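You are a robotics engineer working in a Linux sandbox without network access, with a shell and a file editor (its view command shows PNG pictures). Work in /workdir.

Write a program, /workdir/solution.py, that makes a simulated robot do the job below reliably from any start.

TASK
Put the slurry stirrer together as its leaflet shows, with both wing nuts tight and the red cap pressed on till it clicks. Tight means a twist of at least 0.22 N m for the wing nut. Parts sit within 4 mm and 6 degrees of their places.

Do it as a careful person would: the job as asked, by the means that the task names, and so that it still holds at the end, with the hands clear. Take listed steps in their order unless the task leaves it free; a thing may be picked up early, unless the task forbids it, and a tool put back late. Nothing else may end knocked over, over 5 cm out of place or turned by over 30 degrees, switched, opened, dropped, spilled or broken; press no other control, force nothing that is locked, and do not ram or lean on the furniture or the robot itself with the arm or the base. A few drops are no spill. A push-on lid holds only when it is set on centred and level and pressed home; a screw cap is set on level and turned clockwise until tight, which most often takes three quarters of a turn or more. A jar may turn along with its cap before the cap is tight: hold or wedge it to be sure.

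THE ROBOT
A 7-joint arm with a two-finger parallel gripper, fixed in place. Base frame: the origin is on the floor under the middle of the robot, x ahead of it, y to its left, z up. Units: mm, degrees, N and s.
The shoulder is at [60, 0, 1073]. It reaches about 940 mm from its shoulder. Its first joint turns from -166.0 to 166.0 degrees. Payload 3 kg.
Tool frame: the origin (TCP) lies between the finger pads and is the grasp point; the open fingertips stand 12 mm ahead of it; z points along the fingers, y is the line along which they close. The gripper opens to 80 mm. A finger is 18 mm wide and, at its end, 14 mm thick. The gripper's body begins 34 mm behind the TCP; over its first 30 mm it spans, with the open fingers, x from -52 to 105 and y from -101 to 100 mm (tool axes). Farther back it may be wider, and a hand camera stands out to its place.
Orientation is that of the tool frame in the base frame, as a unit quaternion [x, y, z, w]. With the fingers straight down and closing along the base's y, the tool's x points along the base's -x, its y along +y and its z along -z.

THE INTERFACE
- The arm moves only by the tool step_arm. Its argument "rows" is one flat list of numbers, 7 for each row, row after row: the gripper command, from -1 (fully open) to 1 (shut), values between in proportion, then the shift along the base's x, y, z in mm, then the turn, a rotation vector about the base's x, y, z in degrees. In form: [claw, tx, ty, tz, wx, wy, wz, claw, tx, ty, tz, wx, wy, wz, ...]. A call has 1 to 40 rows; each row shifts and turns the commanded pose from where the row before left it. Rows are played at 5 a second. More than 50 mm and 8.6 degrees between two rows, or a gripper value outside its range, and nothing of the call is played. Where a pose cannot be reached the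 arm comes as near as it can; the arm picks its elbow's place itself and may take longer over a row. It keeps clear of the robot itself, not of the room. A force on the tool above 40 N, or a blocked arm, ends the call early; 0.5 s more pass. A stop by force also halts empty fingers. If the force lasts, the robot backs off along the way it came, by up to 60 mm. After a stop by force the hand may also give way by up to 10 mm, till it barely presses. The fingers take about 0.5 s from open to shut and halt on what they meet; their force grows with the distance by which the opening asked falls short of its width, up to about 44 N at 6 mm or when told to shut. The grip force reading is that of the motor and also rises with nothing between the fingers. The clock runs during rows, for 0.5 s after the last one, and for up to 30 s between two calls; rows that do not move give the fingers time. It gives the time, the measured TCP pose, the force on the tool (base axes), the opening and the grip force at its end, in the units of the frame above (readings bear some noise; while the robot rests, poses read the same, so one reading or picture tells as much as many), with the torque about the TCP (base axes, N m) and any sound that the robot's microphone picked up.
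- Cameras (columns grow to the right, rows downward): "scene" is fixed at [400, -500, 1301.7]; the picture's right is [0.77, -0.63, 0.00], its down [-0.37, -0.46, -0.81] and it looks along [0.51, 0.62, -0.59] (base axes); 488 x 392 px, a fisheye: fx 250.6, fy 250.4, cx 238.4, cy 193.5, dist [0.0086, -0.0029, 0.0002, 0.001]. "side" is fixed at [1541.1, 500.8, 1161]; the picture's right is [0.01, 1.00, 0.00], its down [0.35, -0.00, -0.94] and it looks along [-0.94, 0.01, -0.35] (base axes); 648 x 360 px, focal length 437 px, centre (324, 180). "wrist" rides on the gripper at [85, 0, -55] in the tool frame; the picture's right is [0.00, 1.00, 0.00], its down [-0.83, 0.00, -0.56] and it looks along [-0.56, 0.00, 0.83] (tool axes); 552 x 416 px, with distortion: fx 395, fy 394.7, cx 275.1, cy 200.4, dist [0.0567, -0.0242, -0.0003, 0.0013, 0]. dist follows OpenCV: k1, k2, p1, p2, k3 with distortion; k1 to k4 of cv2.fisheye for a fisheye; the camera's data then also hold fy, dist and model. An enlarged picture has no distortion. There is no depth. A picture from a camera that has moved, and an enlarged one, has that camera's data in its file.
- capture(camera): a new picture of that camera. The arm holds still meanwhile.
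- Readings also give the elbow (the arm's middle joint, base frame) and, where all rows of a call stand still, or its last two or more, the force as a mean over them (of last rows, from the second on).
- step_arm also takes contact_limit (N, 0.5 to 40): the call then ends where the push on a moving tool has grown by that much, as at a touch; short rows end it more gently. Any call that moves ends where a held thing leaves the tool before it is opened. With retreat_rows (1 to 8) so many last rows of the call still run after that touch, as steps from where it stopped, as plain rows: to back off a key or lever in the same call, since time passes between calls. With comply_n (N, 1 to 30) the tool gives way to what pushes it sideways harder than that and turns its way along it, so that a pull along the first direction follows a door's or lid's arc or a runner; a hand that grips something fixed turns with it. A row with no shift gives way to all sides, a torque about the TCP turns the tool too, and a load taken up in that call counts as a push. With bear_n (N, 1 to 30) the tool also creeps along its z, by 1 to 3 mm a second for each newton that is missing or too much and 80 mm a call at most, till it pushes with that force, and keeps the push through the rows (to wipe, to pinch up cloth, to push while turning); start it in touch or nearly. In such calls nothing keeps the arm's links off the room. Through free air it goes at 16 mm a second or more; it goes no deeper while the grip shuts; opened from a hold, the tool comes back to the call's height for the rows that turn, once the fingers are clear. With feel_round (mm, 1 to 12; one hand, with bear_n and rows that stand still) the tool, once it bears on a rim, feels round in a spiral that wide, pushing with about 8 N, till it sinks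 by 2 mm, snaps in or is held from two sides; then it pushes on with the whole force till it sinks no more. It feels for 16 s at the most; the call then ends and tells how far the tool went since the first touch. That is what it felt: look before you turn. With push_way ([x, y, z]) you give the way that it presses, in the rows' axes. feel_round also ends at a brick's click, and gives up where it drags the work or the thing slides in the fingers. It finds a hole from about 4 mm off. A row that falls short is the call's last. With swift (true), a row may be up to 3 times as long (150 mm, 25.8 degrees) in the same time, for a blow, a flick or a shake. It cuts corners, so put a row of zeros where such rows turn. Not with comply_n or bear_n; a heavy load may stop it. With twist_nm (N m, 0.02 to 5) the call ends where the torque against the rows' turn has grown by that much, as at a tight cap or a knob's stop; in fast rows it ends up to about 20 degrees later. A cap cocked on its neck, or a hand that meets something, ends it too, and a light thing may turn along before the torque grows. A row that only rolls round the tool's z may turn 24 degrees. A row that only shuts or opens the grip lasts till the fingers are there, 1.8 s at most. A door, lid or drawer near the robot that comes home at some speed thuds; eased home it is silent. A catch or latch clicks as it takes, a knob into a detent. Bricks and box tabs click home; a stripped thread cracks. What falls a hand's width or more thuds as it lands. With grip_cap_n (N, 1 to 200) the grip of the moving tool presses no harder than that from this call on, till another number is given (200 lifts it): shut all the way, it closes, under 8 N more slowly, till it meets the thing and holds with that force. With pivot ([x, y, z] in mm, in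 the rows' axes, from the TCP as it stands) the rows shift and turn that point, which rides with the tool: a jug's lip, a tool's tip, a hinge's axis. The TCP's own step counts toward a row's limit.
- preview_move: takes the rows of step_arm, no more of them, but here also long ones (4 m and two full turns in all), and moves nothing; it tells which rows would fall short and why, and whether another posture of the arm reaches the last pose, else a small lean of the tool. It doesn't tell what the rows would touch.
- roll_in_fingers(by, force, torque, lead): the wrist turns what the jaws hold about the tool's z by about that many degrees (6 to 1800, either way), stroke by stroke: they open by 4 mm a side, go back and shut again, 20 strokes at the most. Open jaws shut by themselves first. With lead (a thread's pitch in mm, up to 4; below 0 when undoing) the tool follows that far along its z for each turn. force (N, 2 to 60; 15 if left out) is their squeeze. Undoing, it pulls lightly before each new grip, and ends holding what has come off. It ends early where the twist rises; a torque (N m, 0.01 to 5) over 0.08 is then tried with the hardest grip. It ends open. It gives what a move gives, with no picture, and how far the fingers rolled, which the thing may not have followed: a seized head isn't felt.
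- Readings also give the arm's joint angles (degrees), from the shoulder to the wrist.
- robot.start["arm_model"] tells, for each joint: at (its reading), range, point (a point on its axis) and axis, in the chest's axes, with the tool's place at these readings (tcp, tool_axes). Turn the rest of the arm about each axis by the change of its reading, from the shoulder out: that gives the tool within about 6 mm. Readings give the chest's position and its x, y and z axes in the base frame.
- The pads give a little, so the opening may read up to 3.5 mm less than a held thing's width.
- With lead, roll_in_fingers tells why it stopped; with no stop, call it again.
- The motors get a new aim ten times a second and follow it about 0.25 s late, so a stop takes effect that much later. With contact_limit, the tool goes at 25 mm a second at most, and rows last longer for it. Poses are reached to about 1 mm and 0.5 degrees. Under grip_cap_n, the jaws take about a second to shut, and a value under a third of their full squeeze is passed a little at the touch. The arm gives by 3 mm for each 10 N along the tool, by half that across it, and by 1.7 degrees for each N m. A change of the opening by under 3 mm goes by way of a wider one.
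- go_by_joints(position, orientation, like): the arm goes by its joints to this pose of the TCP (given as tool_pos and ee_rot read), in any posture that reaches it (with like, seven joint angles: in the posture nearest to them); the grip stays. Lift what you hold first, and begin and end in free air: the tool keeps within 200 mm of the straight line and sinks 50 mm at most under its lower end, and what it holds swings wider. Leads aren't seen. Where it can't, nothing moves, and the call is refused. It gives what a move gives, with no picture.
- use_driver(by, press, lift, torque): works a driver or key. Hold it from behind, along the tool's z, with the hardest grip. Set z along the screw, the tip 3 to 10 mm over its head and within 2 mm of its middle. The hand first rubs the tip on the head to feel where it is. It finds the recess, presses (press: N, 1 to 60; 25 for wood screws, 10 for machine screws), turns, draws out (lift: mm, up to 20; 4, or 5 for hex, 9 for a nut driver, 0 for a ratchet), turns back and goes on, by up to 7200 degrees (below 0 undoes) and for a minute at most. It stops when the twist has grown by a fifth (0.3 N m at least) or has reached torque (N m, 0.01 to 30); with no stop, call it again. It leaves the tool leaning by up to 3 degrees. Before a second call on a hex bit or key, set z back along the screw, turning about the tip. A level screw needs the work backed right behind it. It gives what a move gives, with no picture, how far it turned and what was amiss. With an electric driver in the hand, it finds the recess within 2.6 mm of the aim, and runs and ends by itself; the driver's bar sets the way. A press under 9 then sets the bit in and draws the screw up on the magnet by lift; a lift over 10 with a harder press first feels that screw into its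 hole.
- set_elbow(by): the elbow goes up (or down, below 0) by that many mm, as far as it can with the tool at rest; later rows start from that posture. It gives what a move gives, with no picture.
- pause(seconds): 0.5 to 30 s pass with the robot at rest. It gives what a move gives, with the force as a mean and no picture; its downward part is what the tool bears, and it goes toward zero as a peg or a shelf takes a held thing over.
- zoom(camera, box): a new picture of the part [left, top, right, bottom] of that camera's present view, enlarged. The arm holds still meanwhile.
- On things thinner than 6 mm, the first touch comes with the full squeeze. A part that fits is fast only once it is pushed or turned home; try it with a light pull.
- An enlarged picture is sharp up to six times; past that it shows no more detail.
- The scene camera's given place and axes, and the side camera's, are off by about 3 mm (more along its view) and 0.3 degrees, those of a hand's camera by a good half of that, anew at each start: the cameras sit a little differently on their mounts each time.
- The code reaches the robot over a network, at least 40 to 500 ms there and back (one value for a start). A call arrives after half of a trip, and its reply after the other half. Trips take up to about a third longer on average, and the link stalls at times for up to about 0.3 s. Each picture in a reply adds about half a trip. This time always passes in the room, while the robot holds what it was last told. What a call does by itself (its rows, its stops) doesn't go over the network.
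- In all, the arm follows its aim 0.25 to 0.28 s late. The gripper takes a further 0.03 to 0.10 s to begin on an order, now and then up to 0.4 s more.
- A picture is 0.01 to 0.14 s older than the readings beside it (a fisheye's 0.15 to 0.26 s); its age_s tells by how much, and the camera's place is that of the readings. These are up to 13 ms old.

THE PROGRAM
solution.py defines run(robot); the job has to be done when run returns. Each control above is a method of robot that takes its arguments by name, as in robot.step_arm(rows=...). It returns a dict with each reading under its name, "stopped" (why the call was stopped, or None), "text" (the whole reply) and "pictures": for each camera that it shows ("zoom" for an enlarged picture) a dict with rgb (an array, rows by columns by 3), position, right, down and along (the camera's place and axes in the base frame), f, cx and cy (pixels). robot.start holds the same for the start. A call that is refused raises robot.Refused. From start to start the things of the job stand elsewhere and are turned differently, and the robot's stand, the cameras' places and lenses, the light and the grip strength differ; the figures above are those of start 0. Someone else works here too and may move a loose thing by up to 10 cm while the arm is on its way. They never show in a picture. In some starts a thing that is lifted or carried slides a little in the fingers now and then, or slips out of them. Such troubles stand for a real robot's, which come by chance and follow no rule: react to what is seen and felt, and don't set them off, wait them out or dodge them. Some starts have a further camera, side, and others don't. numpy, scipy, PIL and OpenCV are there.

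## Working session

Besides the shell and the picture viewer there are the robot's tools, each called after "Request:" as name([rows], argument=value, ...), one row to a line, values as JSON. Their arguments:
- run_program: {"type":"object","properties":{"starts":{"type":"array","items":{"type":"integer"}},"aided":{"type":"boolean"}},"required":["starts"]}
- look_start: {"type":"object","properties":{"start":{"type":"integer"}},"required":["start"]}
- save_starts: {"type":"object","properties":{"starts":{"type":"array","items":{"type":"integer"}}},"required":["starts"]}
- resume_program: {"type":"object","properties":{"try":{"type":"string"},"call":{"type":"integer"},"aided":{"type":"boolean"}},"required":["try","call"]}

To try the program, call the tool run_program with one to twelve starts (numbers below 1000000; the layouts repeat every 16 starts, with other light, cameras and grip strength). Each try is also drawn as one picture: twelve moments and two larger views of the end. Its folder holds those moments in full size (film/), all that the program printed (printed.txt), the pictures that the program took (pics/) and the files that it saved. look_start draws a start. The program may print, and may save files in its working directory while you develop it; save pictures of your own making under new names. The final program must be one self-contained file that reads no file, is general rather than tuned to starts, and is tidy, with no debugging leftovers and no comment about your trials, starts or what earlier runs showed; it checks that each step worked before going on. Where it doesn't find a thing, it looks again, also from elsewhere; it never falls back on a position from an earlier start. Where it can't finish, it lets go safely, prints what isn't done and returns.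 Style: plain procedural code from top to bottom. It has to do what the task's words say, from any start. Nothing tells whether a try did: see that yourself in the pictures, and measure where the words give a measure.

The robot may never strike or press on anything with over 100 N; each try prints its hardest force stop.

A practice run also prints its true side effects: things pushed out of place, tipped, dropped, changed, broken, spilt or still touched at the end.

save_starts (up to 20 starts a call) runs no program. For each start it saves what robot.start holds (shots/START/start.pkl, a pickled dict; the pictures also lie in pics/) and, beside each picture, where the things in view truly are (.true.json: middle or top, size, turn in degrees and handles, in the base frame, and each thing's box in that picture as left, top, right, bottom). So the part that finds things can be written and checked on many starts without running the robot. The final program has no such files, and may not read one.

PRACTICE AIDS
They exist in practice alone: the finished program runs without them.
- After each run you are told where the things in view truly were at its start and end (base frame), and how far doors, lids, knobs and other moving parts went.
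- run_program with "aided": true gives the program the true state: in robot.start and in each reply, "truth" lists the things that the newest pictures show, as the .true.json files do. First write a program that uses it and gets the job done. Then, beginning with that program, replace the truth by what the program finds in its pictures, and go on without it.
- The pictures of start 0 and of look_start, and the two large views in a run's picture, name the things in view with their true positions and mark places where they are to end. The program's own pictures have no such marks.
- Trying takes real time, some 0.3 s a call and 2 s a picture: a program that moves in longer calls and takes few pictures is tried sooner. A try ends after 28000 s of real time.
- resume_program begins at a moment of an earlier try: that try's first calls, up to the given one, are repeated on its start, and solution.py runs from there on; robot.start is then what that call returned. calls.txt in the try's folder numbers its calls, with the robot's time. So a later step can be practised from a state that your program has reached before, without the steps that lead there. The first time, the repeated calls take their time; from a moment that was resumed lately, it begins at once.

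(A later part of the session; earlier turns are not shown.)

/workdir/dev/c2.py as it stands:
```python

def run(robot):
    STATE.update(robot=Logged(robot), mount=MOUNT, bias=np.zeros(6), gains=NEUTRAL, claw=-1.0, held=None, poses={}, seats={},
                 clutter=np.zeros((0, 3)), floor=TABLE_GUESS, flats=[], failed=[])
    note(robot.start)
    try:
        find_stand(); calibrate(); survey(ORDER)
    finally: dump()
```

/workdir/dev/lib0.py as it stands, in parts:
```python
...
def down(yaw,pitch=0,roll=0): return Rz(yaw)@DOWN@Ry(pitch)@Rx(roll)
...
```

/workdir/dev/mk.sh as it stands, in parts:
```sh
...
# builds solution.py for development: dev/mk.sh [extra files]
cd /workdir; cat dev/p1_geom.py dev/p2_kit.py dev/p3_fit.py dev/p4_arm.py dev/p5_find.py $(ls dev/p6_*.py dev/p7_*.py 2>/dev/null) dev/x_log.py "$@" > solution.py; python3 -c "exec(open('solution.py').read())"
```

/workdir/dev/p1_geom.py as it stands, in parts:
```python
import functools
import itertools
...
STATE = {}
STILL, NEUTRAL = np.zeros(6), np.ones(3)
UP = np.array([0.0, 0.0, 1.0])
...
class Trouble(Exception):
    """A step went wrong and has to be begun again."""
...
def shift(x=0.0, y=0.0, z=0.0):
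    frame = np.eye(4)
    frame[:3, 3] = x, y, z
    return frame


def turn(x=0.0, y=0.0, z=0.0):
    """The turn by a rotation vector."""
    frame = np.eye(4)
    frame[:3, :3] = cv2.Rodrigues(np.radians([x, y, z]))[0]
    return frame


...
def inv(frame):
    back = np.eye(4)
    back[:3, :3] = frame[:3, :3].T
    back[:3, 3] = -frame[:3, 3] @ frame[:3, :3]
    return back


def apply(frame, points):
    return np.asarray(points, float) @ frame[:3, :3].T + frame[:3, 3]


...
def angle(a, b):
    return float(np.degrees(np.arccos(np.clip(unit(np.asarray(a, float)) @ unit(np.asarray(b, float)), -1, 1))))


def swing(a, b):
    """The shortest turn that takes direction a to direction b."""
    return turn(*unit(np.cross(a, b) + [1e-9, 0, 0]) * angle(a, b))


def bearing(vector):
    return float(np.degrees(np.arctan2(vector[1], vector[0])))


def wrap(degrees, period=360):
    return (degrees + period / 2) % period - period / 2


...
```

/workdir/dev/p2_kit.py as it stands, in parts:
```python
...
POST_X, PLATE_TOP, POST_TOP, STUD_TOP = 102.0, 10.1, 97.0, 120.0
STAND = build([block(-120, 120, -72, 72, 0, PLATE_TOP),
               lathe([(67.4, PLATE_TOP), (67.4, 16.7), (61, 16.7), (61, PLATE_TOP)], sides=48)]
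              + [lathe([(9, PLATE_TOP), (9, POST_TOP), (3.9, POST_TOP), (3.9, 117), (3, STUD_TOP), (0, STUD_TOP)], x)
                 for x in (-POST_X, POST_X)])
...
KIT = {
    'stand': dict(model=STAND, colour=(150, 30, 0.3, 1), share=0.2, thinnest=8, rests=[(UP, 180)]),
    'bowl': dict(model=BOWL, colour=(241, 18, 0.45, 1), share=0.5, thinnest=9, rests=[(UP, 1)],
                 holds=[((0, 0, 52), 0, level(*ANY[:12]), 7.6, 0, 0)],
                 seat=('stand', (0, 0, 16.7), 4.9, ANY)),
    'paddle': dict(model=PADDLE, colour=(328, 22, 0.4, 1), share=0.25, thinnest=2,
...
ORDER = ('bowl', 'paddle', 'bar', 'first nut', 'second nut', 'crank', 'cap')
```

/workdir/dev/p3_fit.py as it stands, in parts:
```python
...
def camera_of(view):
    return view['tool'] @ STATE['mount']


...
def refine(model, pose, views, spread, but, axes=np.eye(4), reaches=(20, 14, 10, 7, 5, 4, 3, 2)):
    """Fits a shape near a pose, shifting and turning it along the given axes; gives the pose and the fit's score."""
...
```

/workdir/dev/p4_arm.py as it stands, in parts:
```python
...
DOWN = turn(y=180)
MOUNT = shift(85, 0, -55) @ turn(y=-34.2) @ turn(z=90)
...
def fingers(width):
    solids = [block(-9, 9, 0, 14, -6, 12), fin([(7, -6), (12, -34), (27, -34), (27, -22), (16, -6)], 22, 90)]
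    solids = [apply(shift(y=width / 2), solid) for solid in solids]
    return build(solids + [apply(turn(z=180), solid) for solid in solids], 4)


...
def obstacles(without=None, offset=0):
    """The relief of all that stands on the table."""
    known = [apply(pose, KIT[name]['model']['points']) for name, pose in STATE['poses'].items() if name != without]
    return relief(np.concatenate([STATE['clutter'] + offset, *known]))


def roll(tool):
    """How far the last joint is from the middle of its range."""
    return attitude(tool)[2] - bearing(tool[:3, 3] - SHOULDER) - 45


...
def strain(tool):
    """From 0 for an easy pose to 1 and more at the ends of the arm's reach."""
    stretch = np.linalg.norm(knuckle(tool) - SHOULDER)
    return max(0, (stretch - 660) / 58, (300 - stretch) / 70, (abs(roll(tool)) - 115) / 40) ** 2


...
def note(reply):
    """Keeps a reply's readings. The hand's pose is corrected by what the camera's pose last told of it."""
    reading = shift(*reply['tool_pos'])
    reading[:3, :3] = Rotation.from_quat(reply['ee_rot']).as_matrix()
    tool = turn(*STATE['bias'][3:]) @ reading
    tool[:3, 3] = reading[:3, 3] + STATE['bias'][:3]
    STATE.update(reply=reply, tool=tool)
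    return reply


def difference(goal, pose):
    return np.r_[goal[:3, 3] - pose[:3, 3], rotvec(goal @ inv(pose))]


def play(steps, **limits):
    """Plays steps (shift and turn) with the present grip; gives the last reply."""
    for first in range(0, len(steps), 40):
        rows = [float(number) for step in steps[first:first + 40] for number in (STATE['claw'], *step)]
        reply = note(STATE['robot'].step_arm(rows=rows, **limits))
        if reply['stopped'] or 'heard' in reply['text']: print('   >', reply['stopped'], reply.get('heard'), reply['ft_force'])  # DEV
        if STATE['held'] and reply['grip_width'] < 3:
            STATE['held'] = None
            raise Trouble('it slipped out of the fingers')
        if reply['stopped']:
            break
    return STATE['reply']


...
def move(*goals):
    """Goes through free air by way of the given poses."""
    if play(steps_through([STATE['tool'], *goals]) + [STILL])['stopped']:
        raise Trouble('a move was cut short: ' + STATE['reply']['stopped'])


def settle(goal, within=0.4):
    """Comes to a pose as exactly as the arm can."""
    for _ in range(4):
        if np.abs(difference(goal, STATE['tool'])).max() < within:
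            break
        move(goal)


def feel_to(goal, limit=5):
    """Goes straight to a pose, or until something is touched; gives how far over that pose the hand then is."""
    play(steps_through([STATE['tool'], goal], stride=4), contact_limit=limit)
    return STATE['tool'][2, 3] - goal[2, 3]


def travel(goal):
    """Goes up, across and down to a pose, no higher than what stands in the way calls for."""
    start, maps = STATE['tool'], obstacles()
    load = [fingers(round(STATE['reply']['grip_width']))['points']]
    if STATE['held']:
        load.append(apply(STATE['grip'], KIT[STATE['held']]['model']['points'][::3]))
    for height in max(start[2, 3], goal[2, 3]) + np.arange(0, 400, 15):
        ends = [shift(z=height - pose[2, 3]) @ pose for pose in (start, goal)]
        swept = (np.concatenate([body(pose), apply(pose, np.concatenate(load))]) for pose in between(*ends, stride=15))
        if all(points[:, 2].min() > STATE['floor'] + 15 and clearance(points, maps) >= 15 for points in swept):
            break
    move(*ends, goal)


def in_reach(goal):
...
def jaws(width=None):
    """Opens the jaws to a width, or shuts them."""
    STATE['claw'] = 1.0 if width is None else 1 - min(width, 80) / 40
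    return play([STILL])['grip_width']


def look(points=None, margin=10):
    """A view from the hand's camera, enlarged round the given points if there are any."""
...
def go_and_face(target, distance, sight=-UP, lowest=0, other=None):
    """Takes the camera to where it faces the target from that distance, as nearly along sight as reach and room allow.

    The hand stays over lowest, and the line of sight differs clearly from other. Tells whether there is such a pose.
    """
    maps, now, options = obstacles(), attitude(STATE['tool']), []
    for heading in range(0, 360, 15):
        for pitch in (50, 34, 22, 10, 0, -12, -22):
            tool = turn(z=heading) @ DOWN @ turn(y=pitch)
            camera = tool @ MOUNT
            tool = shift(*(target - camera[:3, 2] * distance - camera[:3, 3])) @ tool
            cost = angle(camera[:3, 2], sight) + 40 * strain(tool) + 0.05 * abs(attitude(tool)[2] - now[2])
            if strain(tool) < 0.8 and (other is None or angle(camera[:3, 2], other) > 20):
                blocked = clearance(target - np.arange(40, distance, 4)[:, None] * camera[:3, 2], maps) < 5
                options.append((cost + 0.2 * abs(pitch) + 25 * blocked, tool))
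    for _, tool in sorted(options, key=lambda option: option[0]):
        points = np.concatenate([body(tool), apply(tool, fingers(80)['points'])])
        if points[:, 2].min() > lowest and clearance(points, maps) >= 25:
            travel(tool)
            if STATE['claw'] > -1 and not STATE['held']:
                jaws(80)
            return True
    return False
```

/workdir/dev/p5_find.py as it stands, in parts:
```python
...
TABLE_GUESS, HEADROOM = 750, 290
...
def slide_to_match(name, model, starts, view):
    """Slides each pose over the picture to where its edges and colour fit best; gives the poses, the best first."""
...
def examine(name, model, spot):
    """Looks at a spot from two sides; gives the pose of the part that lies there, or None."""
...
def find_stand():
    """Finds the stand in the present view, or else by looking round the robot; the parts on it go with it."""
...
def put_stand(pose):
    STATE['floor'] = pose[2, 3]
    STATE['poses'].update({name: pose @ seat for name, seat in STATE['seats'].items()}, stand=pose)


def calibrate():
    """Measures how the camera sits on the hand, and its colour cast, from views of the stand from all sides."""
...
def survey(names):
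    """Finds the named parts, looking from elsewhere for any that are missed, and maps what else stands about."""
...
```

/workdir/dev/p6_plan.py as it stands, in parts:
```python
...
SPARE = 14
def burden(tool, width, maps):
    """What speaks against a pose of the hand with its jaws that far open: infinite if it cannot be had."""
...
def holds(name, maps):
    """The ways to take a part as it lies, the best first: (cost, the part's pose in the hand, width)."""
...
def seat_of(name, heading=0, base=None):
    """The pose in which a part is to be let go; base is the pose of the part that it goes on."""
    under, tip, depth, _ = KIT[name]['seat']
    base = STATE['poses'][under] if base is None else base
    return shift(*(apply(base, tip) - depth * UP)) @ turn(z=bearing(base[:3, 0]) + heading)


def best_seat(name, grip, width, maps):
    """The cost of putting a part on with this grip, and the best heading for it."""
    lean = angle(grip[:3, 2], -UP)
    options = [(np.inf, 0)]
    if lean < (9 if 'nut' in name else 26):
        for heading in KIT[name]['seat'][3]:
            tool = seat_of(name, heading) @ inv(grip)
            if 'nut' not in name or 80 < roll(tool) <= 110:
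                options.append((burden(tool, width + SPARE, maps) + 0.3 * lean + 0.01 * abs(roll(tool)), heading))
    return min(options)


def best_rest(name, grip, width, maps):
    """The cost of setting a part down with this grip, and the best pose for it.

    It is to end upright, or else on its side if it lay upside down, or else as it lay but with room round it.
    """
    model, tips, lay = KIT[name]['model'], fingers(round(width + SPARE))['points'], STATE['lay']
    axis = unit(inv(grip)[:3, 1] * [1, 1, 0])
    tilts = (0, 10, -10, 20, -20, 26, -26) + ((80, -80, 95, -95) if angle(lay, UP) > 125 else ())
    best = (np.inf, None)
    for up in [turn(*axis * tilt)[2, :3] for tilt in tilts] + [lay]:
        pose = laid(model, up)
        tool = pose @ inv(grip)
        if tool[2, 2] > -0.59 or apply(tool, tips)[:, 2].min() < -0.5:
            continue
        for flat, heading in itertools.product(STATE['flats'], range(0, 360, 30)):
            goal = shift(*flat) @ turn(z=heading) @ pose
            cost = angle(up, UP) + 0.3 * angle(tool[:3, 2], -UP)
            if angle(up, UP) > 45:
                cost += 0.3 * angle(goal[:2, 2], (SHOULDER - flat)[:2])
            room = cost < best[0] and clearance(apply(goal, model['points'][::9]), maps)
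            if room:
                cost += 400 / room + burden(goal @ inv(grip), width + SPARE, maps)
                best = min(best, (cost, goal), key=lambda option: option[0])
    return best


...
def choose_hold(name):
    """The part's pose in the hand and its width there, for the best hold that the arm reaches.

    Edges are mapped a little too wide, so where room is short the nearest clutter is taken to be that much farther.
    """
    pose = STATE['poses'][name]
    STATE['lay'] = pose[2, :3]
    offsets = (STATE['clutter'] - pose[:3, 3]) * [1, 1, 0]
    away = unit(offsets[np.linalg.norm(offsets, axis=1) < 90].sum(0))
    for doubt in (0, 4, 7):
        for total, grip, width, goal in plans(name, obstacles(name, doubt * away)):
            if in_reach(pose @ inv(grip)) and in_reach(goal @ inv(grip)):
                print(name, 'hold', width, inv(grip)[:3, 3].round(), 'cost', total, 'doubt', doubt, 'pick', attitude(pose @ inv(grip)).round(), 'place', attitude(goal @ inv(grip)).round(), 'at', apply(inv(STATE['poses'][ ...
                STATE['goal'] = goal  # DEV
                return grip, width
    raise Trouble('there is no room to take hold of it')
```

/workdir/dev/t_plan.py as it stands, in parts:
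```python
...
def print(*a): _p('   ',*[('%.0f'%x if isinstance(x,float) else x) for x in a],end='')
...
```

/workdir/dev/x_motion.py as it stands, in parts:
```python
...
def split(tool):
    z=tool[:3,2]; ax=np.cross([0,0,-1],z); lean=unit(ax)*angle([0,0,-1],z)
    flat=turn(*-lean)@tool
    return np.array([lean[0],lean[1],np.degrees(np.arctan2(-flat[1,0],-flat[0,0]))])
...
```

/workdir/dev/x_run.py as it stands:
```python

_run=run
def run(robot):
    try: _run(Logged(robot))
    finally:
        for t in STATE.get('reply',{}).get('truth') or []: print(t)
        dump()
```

```bash
cd /workdir; python3 - <<'E'
p='dev/p4_arm.py'; s=open(p).read()
s=s.replace("(abs(roll(tool)) - 115) / 40) ** 2","(abs(roll(tool)) - 110) / 66) ** 2")
s=s.replace("cost = angle(camera[:3, 2], sight) + 40 * strain(tool)","cost = angle(camera[:3, 2], sight) + 50 * strain(tool)")
s=s.replace("if strain(tool) < 0.8 and (other","if strain(tool) < 0.8 and abs(roll(tool)) < 150 and (other")
s=s.replace("""    STATE.update(reply=reply, tool=tool)
""","""    STATE.update(reply=reply, tool=tool, heard=STATE['heard'] + reply['text'].partition('heard')[2])
""")
s=s.replace("""            break
    move(*ends, goal)
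""","""            break
    if goal[2, 3] > STATE['floor'] + 250:
        move(*ends, goal)
    else:
        move(*ends)
        if feel_to(goal, 8) > 5:
            raise Trouble('something was in the way')
""")
s=s.replace("if reply['stopped'] or 'heard' in reply['text']: print('   >', reply['stopped'], reply.get('heard'), reply['ft_force'])","if reply['stopped'] or 'heard' in reply['text']: print('   >', reply['stopped'], '|', reply['text'].partition('heard')[2][:60].split('\\n')[0], reply['ft_force'], reply['grip_width'])")
open(p,'w').write(s)
p='dev/p6_plan.py'; s=open(p).read()
s=s.replace("STATE['lay'] = pose[2, :3]","STATE['taken'] = pose").replace("['points'], STATE['lay']","['points'], STATE['taken'][2, :3]")
s=s.replace("""            tool = seat_of(name, heading) @ inv(grip)
            if 'nut' not in name or 80 < roll(tool) <= 110:
                options.append((burden(tool, width + SPARE, maps) + 0.3 * lean + 0.01 * abs(roll(tool)), heading))
""","""            tools = [seat_of(name, heading - a) @ inv(grip) for a in (range(0, 181, 45) if 'nut' in name else [0])]
            if 'nut' not in name or 75 < roll(tools[0]) <= 105:
                cost = max(burden(tool, width + SPARE, maps) for tool in tools)
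                options.append((cost + 0.3 * lean + 0.01 * abs(roll(tools[0])), heading))
""")
open(p,'w').write(s)
E
cat > dev/p7_job.py <<'E'


# ---------------------------------------------------------------- taking, carrying and putting on

PITCH, TIGHT, BAR_TOP = 1.25, 0.32, 111.0
SEARCH = [np.zeros(3)] + [apply(turn(z=a), [r, 0, 0]) for r in (1.6, 3.2) for a in (0, 180, 60, 240, 120, 300)]


def track(name, pose, views, spread, axes=np.eye(4), turns=()):
    """Finds a part near a pose; if it isn't right there, then also shifted in the picture and turned as listed."""
    model = KIT[name]['model']
    tries = [refine(model, pose, views, spread, [name], axes)]
    if tries[0][1] < 0.45:
        middle = shift(*apply(pose, model['points'].mean(0))) @ shift(*-axes[:3, 3]) @ axes
        starts = [pose] + [middle @ turn(*change) @ inv(middle) @ pose for change in turns]
        tries += [refine(model, start, views, spread, [name], axes)
                  for start in slide_to_match(name, model, starts, views[0])[:4]]
    return max(tries, key=lambda item: item[1])


def check_grip():
    """Measures how the held part sits in the fingers."""
    name = STATE['held']
    view = look(apply(STATE['tool'] @ STATE['grip'], KIT[name]['model']['points']), 6)
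    turns = [change * size for change in np.eye(3) for size in (-20, -10, 10, 20)]
    pose, score = track(name, view['tool'] @ STATE['grip'], [view], (3, 2, 3, 3, 8, 5), view['tool'], turns)
    print(name, 'in hand', difference(inv(view['tool']) @ pose, STATE['grip']), 'score', score)  # DEV
    if score < 0.25:
        raise Trouble('it does not sit in the fingers as it should')
    STATE['grip'] = inv(view['tool']) @ pose


def reach_for(name, grip, width):
    """Takes a last look at a part from just above, and brings the open jaws round it."""
    jaws(width + SPARE)
    pose = STATE['poses'][name]
    travel(shift(z=55) @ pose @ inv(grip))
    seen, score = track(name, pose, [look(apply(pose, KIT[name]['model']['points']))], (5, 5, 1, 2, 2, 5))
    change = difference(seen, pose)
    print(name, 'before the grasp', change, 'score', score)  # DEV
    if score < 0.3 or np.abs(change).max() > 8:
        raise Trouble('it is no longer where it was')
    STATE['poses'][name] = seen
    if abs(grip[2, 2]) > 0.9999 and 'nut' in name and on_stud(name):
        seen = shift(*seen[:3, 3]) @ turn(z=bearing(seen[:3, 0]))
    tool = shift(*apply(seen, inv(grip)[:3, 3]) - (pose @ inv(grip))[:3, 3] * 0) @ turn(z=change[5]) @ rotation(pose @ inv(grip))
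    STATE['failed'].append(tool)
    settle(shift(z=55) @ tool, 0.8)
    if np.abs(difference(shift(z=55) @ tool, STATE['tool'])).max() > 3:
        raise Trouble('the arm does not reach it this way')
    short = feel_to(tool)
    print(name, 'reached, off by', difference(STATE['tool'], tool))  # DEV
    if STATE['reply']['stopped']:
        if short > 8:
            raise Trouble('the hand met something on its way down')
        play([[0, 0, 1, 0, 0, 0]])


def take(name):
    """Picks a part up."""
    grip, width = choose_hold(name)
    reach_for(name, grip, width)
    reading = jaws()
    print(name, 'grasp width', reading, 'of', width, 'force', STATE['reply']['gripper_force'], STATE['reply']['ft_force'])  # DEV
    if not width - 5 < reading < width + 4:
        raise Trouble('the fingers did not close on it as they should')
    STATE['failed'].pop()
    grip = inv(STATE['tool']) @ STATE['poses'].pop(name)
    if abs(grip[1, 2]) < 0.5:
        grip = swing(grip[:3, 2], grip[:3, 2] * [1, 0, 1]) @ grip
    STATE.update(held=name, grip=grip)
    move(shift(z=30) @ STATE['tool'])
    check_grip()


def let_go():
    """Opens the jaws a little and lifts the hand clear."""
    name, STATE['held'] = STATE['held'], None
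    if name:
        STATE['poses'][name] = STATE['tool'] @ STATE['grip']
    jaws(STATE['reply']['grip_width'] + SPARE)
    move(shift(z=60) @ STATE['tool'])


def set_down():
    """Stands the held part on a free, flat spot, or else back where it was taken from."""
    name, grip = STATE['held'], STATE['grip']
    cost, goal = best_rest(name, grip, STATE['reply']['grip_width'], obstacles())
    tool = (STATE['taken'] if goal is None else goal) @ inv(grip)
    travel(shift(z=30) @ tool)
    feel_to(shift(z=-20) @ tool, 3)
    print(name, 'set down; cost', cost, 'lowest', apply(STATE['tool'] @ grip, KIT[name]['model']['points'])[:, 2].min() - STATE['floor'])  # DEV
    let_go()


def aim(name):
    """Hovers over a part's seat and measures both the grip and the seat; gives the hand's pose for the seated part."""
    under, tip, depth, _ = KIT[name]['seat']
    for _ in range(3):
        grip = STATE['grip']
        cost, heading = best_seat(name, grip, STATE['reply']['grip_width'], obstacles())
        if cost == np.inf:
            break
        travel(shift(z=depth + 25) @ seat_of(name, heading) @ inv(grip))
        check_grip()
        if np.abs(difference(STATE['grip'], grip)).max() > 3:
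            continue
        base = STATE['poses'][under]
        if name != 'bowl':
            near = KIT[under]['model']['points'] if name in ('paddle', 'bar') else [tip, np.subtract(tip, 25 * UP)]
            seen, score = refine(KIT[under]['model'], base, [look(apply(base, near))], (2, 2, 0.3, 0.1, 0.1, 1), [under])
            print(name, 'base', under, difference(seat_of(name, heading, seen), seat_of(name, heading)), 'score', score)  # DEV
            if score < 0.22:
                raise Trouble(f'the {under} is no longer where it was')
            base = seen
        return seat_of(name, heading, base) @ inv(STATE['grip'])
    raise Trouble('it has shifted in the fingers')


def insert(name):
    """Lowers the held part on to its seat, feeling round for the way in where it catches."""
    depth = KIT[name]['seat'][2]
    for _ in range(2):
        tool = aim(name)
        settle(shift(z=depth + 6) @ tool, 0.3)
        for offset in SEARCH:
            goal = shift(*offset) @ tool
            if offset.any():
                move(shift(z=STATE['tool'][2, 3] + 3 - goal[2, 3]) @ goal)
            short = feel_to(shift(z=-7) @ goal) - 7
            print(name, 'insert', offset[:2], 'short', short, 'off', difference(STATE['tool'], tool), STATE['reply']['ft_force'])  # DEV
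            if not STATE['reply']['stopped'] or short < -4:
                break
            if short < 2:
                return
        move(shift(z=depth + 20 + tool[2, 3] - STATE['tool'][2, 3]) @ STATE['tool'])
    raise Trouble('it does not go on')


def screwing(degrees, stride):
    """Steps of at most stride degrees that turn clockwise about the vertical and follow the thread down."""
    rows = int(np.ceil(degrees / stride))
    return [[0, 0, -PITCH * degrees / 360 / rows, 0, 0, -degrees / rows]] * rows


def start_thread():
    """Turns the held nut half round on its stud, and tries with a light pull whether the thread holds."""
    pivot = (STATE['tool'] @ STATE['grip'] - STATE['tool'])[:3, 3]
    play([[0, 0, -1.5, 0, 0, 0]])
    print('thread push', STATE['reply']['ft_force'])  # DEV
    play(screwing(180, 7.5), pivot=[float(number) for number in pivot], twist_nm=0.25)
    print('thread turned', STATE['reply']['ft_force'], STATE['reply']['ft_torque'])  # DEV
    play([[0, 0, 2, 0, 0, 0]] * 2)
    pull = note(STATE['robot'].pause(seconds=1))['ft_force'][2]
    print('thread pull', pull, STATE['reply']['text'].replace('\n', ' | '))  # DEV
    if pull > -1.5:
        raise Trouble('the thread did not catch')
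    play([[0, 0, -2.5, 0, 0, 0]])


def twist():
    """The torque with which the held nut resists, as a mean over a moment of rest."""
    return np.mean([note(STATE['robot'].pause(seconds=0.5))['ft_torque'][2] for _ in range(4)])


def tighten():
    """Turns a nut on by small steps, pushing down a little; tells whether it got tight."""
    play([[0, 0, -3, 0, 0, 0]])
    torques = [twist()]
    while torques[-1] < TIGHT and (len(torques) < 4 or torques[-1] > torques[-4] + 0.03):
        play(screwing(4, 4))
        torques.append(twist())
    print('   tighten', np.array(torques), STATE['reply']['grip_width'], STATE['reply']['ft_force'])  # DEV
    play([[0, 0, 3, 0, 0, 0]])
    return max(torques) > TIGHT - 0.04


def run_down(name):
    """Screws a started nut down by half turns, holding it across its wings, until it is tight on the bar."""
    nut = STATE['poses'][name]
    nut = STATE['poses'][name] = shift(*nut[:3, 3]) @ turn(z=bearing(nut[:3, 0]))
    grips = [inv(turn(z=heading) @ shift(z=21) @ DOWN) for heading in (90, 270)]
    reach_for(name, min(grips, key=lambda grip: abs(roll(nut @ inv(grip)) - 50)), 42)
    for _ in range(18):
        if not 37 < jaws() < 45:
            raise Trouble('the fingers lost the nut')
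        far = STATE['tool'][2, 3] - 21 > STATE['floor'] + BAR_TOP + 2.5
        stopped = play(screwing(roll(STATE['tool']) + 90, 22.5 if far else 7.5), twist_nm=0.13)['stopped']
        print('stroke', far, 'w', STATE['reply']['grip_width'], apply(inv(STATE['poses']['stand']), STATE['tool'][:3, 3]), STATE['reply']['ft_force'], STATE['reply']['ft_torque'])  # DEV
        if stopped and tighten():
            return
        jaws(42 + SPARE)
        if roll(STATE['tool']) < -30:
            play([[0, 0, 0, 0, 0, 22.5]] * 8)
    raise Trouble('it does not get tight')


def press_cap():
    """Presses the held cap down until it has clicked."""
    pushed = 0
    while 'snap' not in STATE['heard'] and 'click' not in STATE['heard']:
        if pushed > 20 or STATE['reply']['ft_force'][2] > 28:
            play([[0, 0, pushed, 0, 0, 0]])
            raise Trouble('it did not click')
        pushed += 1.5
        play([[0, 0, -1.5, 0, 0, 0], STILL])
    play([[0, 0, -2, 0, 0, 0], STILL])
    print('cap pressed', pushed, STATE['reply']['ft_force'])  # DEV
    play([[0, 0, pushed + 2, 0, 0, 0]])


# ---------------------------------------------------------------- checking, and the job as a whole

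PLACES = {'bowl': (0, 0, 11.8), 'paddle': (0, 0, 15.5), 'bar': (0, 0, POST_TOP), 'first nut': (-POST_X, 0, BAR_TOP),
          'second nut': (POST_X, 0, BAR_TOP), 'crank': (0, 0, 113.5), 'cap': (0, 0, 129.5)}


def in_place(name, higher=0):
    """Whether a part sits where the leaflet has it, or up to so much higher."""
    if name not in STATE['poses']:
        return False
    pose = inv(STATE['poses']['stand']) @ STATE['poses'][name]
    offset = pose[:3, 3] - PLACES[name]
    return np.linalg.norm(offset - np.clip(offset[2], 0, higher) * UP) < 3.5 and angle(pose[:3, 2], UP) < 5.5


def inspect(name):
    """Looks over the stirrer from two sides and measures its parts anew, the named one too if it is on its seat."""
    stand, views, near = STATE['poses']['stand'], [], []
    pose = STATE['poses'].setdefault(name, seat_of(name))
    for side in (1, -1):
        other = camera_of(views[0])[:3, 2] if views else None
        if go_and_face(apply(stand, 70 * UP), 320, stand[:3, :3] @ [0.35 * side, 0.6, -1], other=other):
            views.append(look(apply(stand, STAND['points']), 20))
            near.append(look(apply(pose, KIT[name]['model']['points']), 15))
    seen, score = refine(STAND, stand, views, (5, 5, 0.1, 0.01, 0.01, 3), ['stand'])
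    print('stand', difference(seen, stand), 'score', score)  # DEV
    if score < 0.3:
        del STATE['poses'][name]
        find_stand()
        raise Trouble('the stand has moved')
    put_stand(seen)
    for part in STATE['seats']:
        found, score = refine(KIT[part]['model'], STATE['poses'][part], views, (2, 2, 0.5, 1, 1, 3), [part])
        print('   ', part, difference(found, STATE['poses'][part]), 'score', score)  # DEV
        if score > 0.3:
            STATE['poses'][part], STATE['seats'][part] = found, inv(seen) @ found
    pose, score = track(name, pose, near, (3, 3, 3, 4, 4, 6), turns=[a * UP for a in range(10, 360, 10)])
    print(name, 'inspected at', apply(inv(seen), pose[:3, 3]), 'tilt', angle(pose[:3, 2], UP), 'yaw', bearing((inv(seen) @ pose)[:3, 0]), 'score', score)  # DEV
    STATE['poses'][name] = pose
    if score < 0.3:
        del STATE['poses'][name]


def put_on(name):
    """Does the next thing that a part needs; tells whether it is then in its place, and fast if it has to be."""
    if name not in STATE['poses']:
        survey([name])
    if name not in STATE['poses']:
        raise Trouble('it is nowhere to be seen')
    if 'nut' in name and in_place(name, 9):
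        run_down(name)
        let_go()
        inspect(name)
        return in_place(name)
    if name != 'cap' and in_place(name):
        return True
    take(name)
    if best_seat(name, STATE['grip'], STATE['reply']['grip_width'], obstacles())[0] == np.inf:
        set_down()
        model = KIT[name]['model']
        pose = examine(name, model, apply(STATE['poses'].pop(name), model['points']).mean(0))
        if pose is not None:
            STATE['poses'][name] = pose
        return False
    STATE['heard'] = ''
    insert(name)
    if 'nut' in name:
        start_thread()
    if name == 'cap':
        press_cap()
    let_go()
    inspect(name)
    return 'nut' not in name and in_place(name)


def free_hand():
    """Sets down what the hand holds, unless that is stuck fast, and lifts the hand clear."""
    if STATE['held'] and feel_to(shift(z=45) @ STATE['tool'], 6) > -5:
        set_down()
    else:
        let_go()


def persist(step, what, tries):
    """Repeats a step until it tells that it worked; the step learns whether the last try ended in trouble."""
    troubled = False
    for _ in range(tries):
        try:
            if step(troubled):
                return
            troubled = False
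        except (Trouble, STATE['robot'].Refused) as trouble:
            print(f'The {what}: {trouble}.')
            troubled = True
    raise Trouble(f'the {what} could not be dealt with')


def get_ready(_):
    find_stand()
    calibrate()
    survey(ORDER)
    return True


def fit_part(name, troubled):
    if troubled:
        free_hand()
        STATE['poses'].pop(name, None)
        inspect(name)
    if not put_on(name):
        return False
    seat = inv(STATE['poses']['stand']) @ STATE['poses'][name]
    yaw = bearing(seat[:3, 0])
    STATE['seats'][name] = seat @ turn(z={'bowl': -yaw, 'paddle': wrap(yaw, 90) - yaw}.get(name, 0))
    put_stand(STATE['poses']['stand'])
    STATE['failed'] = []
    print('DONE', name)  # DEV
    return True


def run(robot):
    STATE.update(robot=robot, mount=MOUNT, bias=np.zeros(6), gains=NEUTRAL, claw=-1.0, held=None, poses={}, seats={},
                 clutter=np.zeros((0, 3)), floor=TABLE_GUESS, flats=[], failed=[], heard='')
    note(robot.start)
    try:
        persist(get_ready, 'stand', 4)
        for name in ORDER:
            persist(functools.partial(fit_part, name), name, 10)
    except Trouble as trouble:
        print(f'Stopping: {trouble}.')
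        for release in (free_hand, let_go):
            with contextlib.suppress(Trouble, robot.Refused):
                release()
    missing = [name for name in ORDER if name not in STATE['seats'] or not in_place(name)]
    print('Not done: ' + ', '.join(missing) if missing else 'The stirrer is put together.')
E
python3 - <<'E'
p='/workdir/dev/p7_job.py'; s=open(p).read()
s=s.replace("""    if abs(grip[2, 2]) > 0.9999 and 'nut' in name and on_stud(name):
        seen = shift(*seen[:3, 3]) @ turn(z=bearing(seen[:3, 0]))
    tool = shift(*apply(seen, inv(grip)[:3, 3]) - (pose @ inv(grip))[:3, 3] * 0) @ turn(z=change[5]) @ rotation(pose @ inv(grip))
""","""    tool = turn(z=change[5]) @ pose @ inv(grip)
    tool[:3, 3] = apply(seen, inv(grip)[:3, 3])
""")
open(p,'w').write(s)
E
sed -i 's/^import functools/import contextlib\nimport functools/' dev/p1_geom.py; sed -i "s/failed=\[\])/failed=[], heard='')/" dev/c2.py;  python3 dev/t_plan.py 1 5| sed 's/\. / /g; s/\.\]/]/g; s/  */ /g'; dev/mk.sh dev/x_run.py
```

```text
== 1
 bowl hold 8 [-0 0 52] cost 12 doubt 0 pick [ 0 0 45] place [ 0 0 60] at [ 0 -0 12] tilt 0 0.7s
 paddle hold 12 [ 0 -0 94] cost 9 doubt 0 pick [ 0 -0 81] place [ 0 0 75] at [ 0 -0 15] tilt 0 0.8s
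 bar hold 38 [91 -0 15] cost 49 doubt 0 pick [-7 -5 92] place [-7 -0 90] at [ 0 -0 97] tilt 0 0.4s
 first nut TROUBLE there is no room to take hold of it
 second nut hold 42 [ 0 -0 21] cost 11 doubt 0 pick [ 0 1 164] place [ -0 0 135] at [102 -0 118] tilt 0 0.6s
 crank hold 22 [-0 0 14] cost 30 doubt 0 pick [ 0 0 80] place [-0 0 90] at [ 0 -0 114] tilt 0 0.6s
 cap hold 22 [ 0 -1 16] cost 25 doubt 0 pick [ 7 5 -59] place [-7 2 75] at [ 0 -0 131] tilt 0 0.9s
== 5
 bowl hold 8 [ 0 -0 52] cost 44 doubt 0 pick [22 0 90] place [ 22 6 105] at [ 0 -0 12] tilt 0 0.5s
 paddle hold 12 [ 0 -0 94] cost 11 doubt 0 pick [ 0 0 158] place [ 0 0 90] at [ 0 -0 15] tilt 0 0.7s
 bar hold 38 [-92 -0 15] cost 60 doubt 0 pick [ 11 11 137] place [ 11 11 135] at [ 0 -0 97] tilt 0 0.4s
 first nut hold 42 [ 0 -0 21] cost 39 doubt 0 pick [ -0 0 125] place [ -0 0 195] at [-102 -0 118] tilt 0 0.8s
 second nut hold 18 [-1 -0 15] cost 46 doubt 0 pick [ 3 5 144] place [ -0 7 180] at [102 -0 118] tilt 0 0.9s
 crank hold 22 [-0 0 14] cost 30 doubt 0 pick [ 0 0 -40] place [ -0 0 135] at [ 0 -0 114] tilt 0 0.6s
 cap hold 22 [ 0 -0 16] cost 16 doubt 0 pick [ 2 0 74] place [ -0 0 135] at [ 0 -0 131] tilt 0 1.4s
```

Request:
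run_program(starts=[7,6], aided=true)

```text
start 7: the program ran to its end; ended at 1972 s after 1255 calls; force stops 0; side effects: none; picture: runs/018_start7/film.png
truly, at the start (base frame, mm): small stirrer bowl middle [330.0, 636.0, 795.0], turned -45.0 degrees; stirrer paddle middle [683.0, 402.0, 820.0], turned -134.0 degrees; bridge bar middle [377.0, 370.0, 766.0], turned -43.0 degrees; crank middle [625.0, 308.0, 782.0], turned 73.0 degrees; wing nut middle [213.0, 421.0, 763.0], turned 166.0 degrees; wing nut middle [159.0, 467.0, 763.0], turned -165.0 degrees; shaft cap middle [348.0, 283.0, 759.0], turned 175.0 degrees
truly, at the end (base frame, mm): small stirrer bowl middle [481.0, 480.0, 807.0], turned -46.0 degrees; stirrer paddle middle [481.0, 480.0, 836.0], turned 134.0 degrees; bridge bar middle [481.0, 479.0, 863.0], turned -45.0 degrees; crank middle [625.0, 308.0, 782.0], turned 73.0 degrees; wing nut middle [410.0, 551.0, 883.0], turned -114.0 degrees; wing nut middle [159.0, 467.0, 763.0], turned -165.0 degrees; shaft cap middle [348.0, 283.0, 759.0], turned 175.0 degrees

start 6: the program ran to its end; ended at 1414 s after 1107 calls; force stops 0; side effects: none; picture: runs/018_start6/film.png
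truly, at the start (base frame, mm): small stirrer bowl middle [179.0, 805.0, 795.0], turned -130.0 degrees; stirrer paddle middle [524.0, 462.0, 820.0], turned 42.0 degrees; bridge bar middle [235.0, 511.0, 766.0], turned -43.0 degrees; crank middle [453.0, 357.0, 782.0], turned -147.0 degrees; wing nut middle [83.0, 574.0, 772.0], turned -143.0 degrees; wing nut middle [203.0, 456.0, 772.0], turned 126.0 degrees; shaft cap middle [168.0, 510.0, 768.0], turned 137.0 degrees; plywood work board middle [306.0, 582.0, 754.0], turned -45.0 degrees; stirrer stand middle [342.0, 617.0, 819.0], turned -45.0 degrees
truly, at the end (base frame, mm): small stirrer bowl middle [344.0, 613.0, 807.0], turned -133.0 degrees; stirrer paddle middle [344.0, 613.0, 836.0], turned 47.0 degrees; bridge bar middle [343.0, 612.0, 863.0], turned -43.0 degrees; crank middle [453.0, 357.0, 782.0], turned -147.0 degrees; wing nut middle [268.0, 680.0, 883.0], turned -55.0 degrees; wing nut middle [204.0, 457.0, 772.0], turned 126.0 degrees; shaft cap middle [169.0, 511.0, 768.0], turned 137.0 degrees; stirrer stand middle [343.0, 611.0, 819.0], turned -43.0 degrees; plywood work board middle [307.0, 582.0, 754.0], turned -45.0 degrees; pink serving spoon middle [332.0, 962.0, 757.0], turned 34.0 degrees
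```

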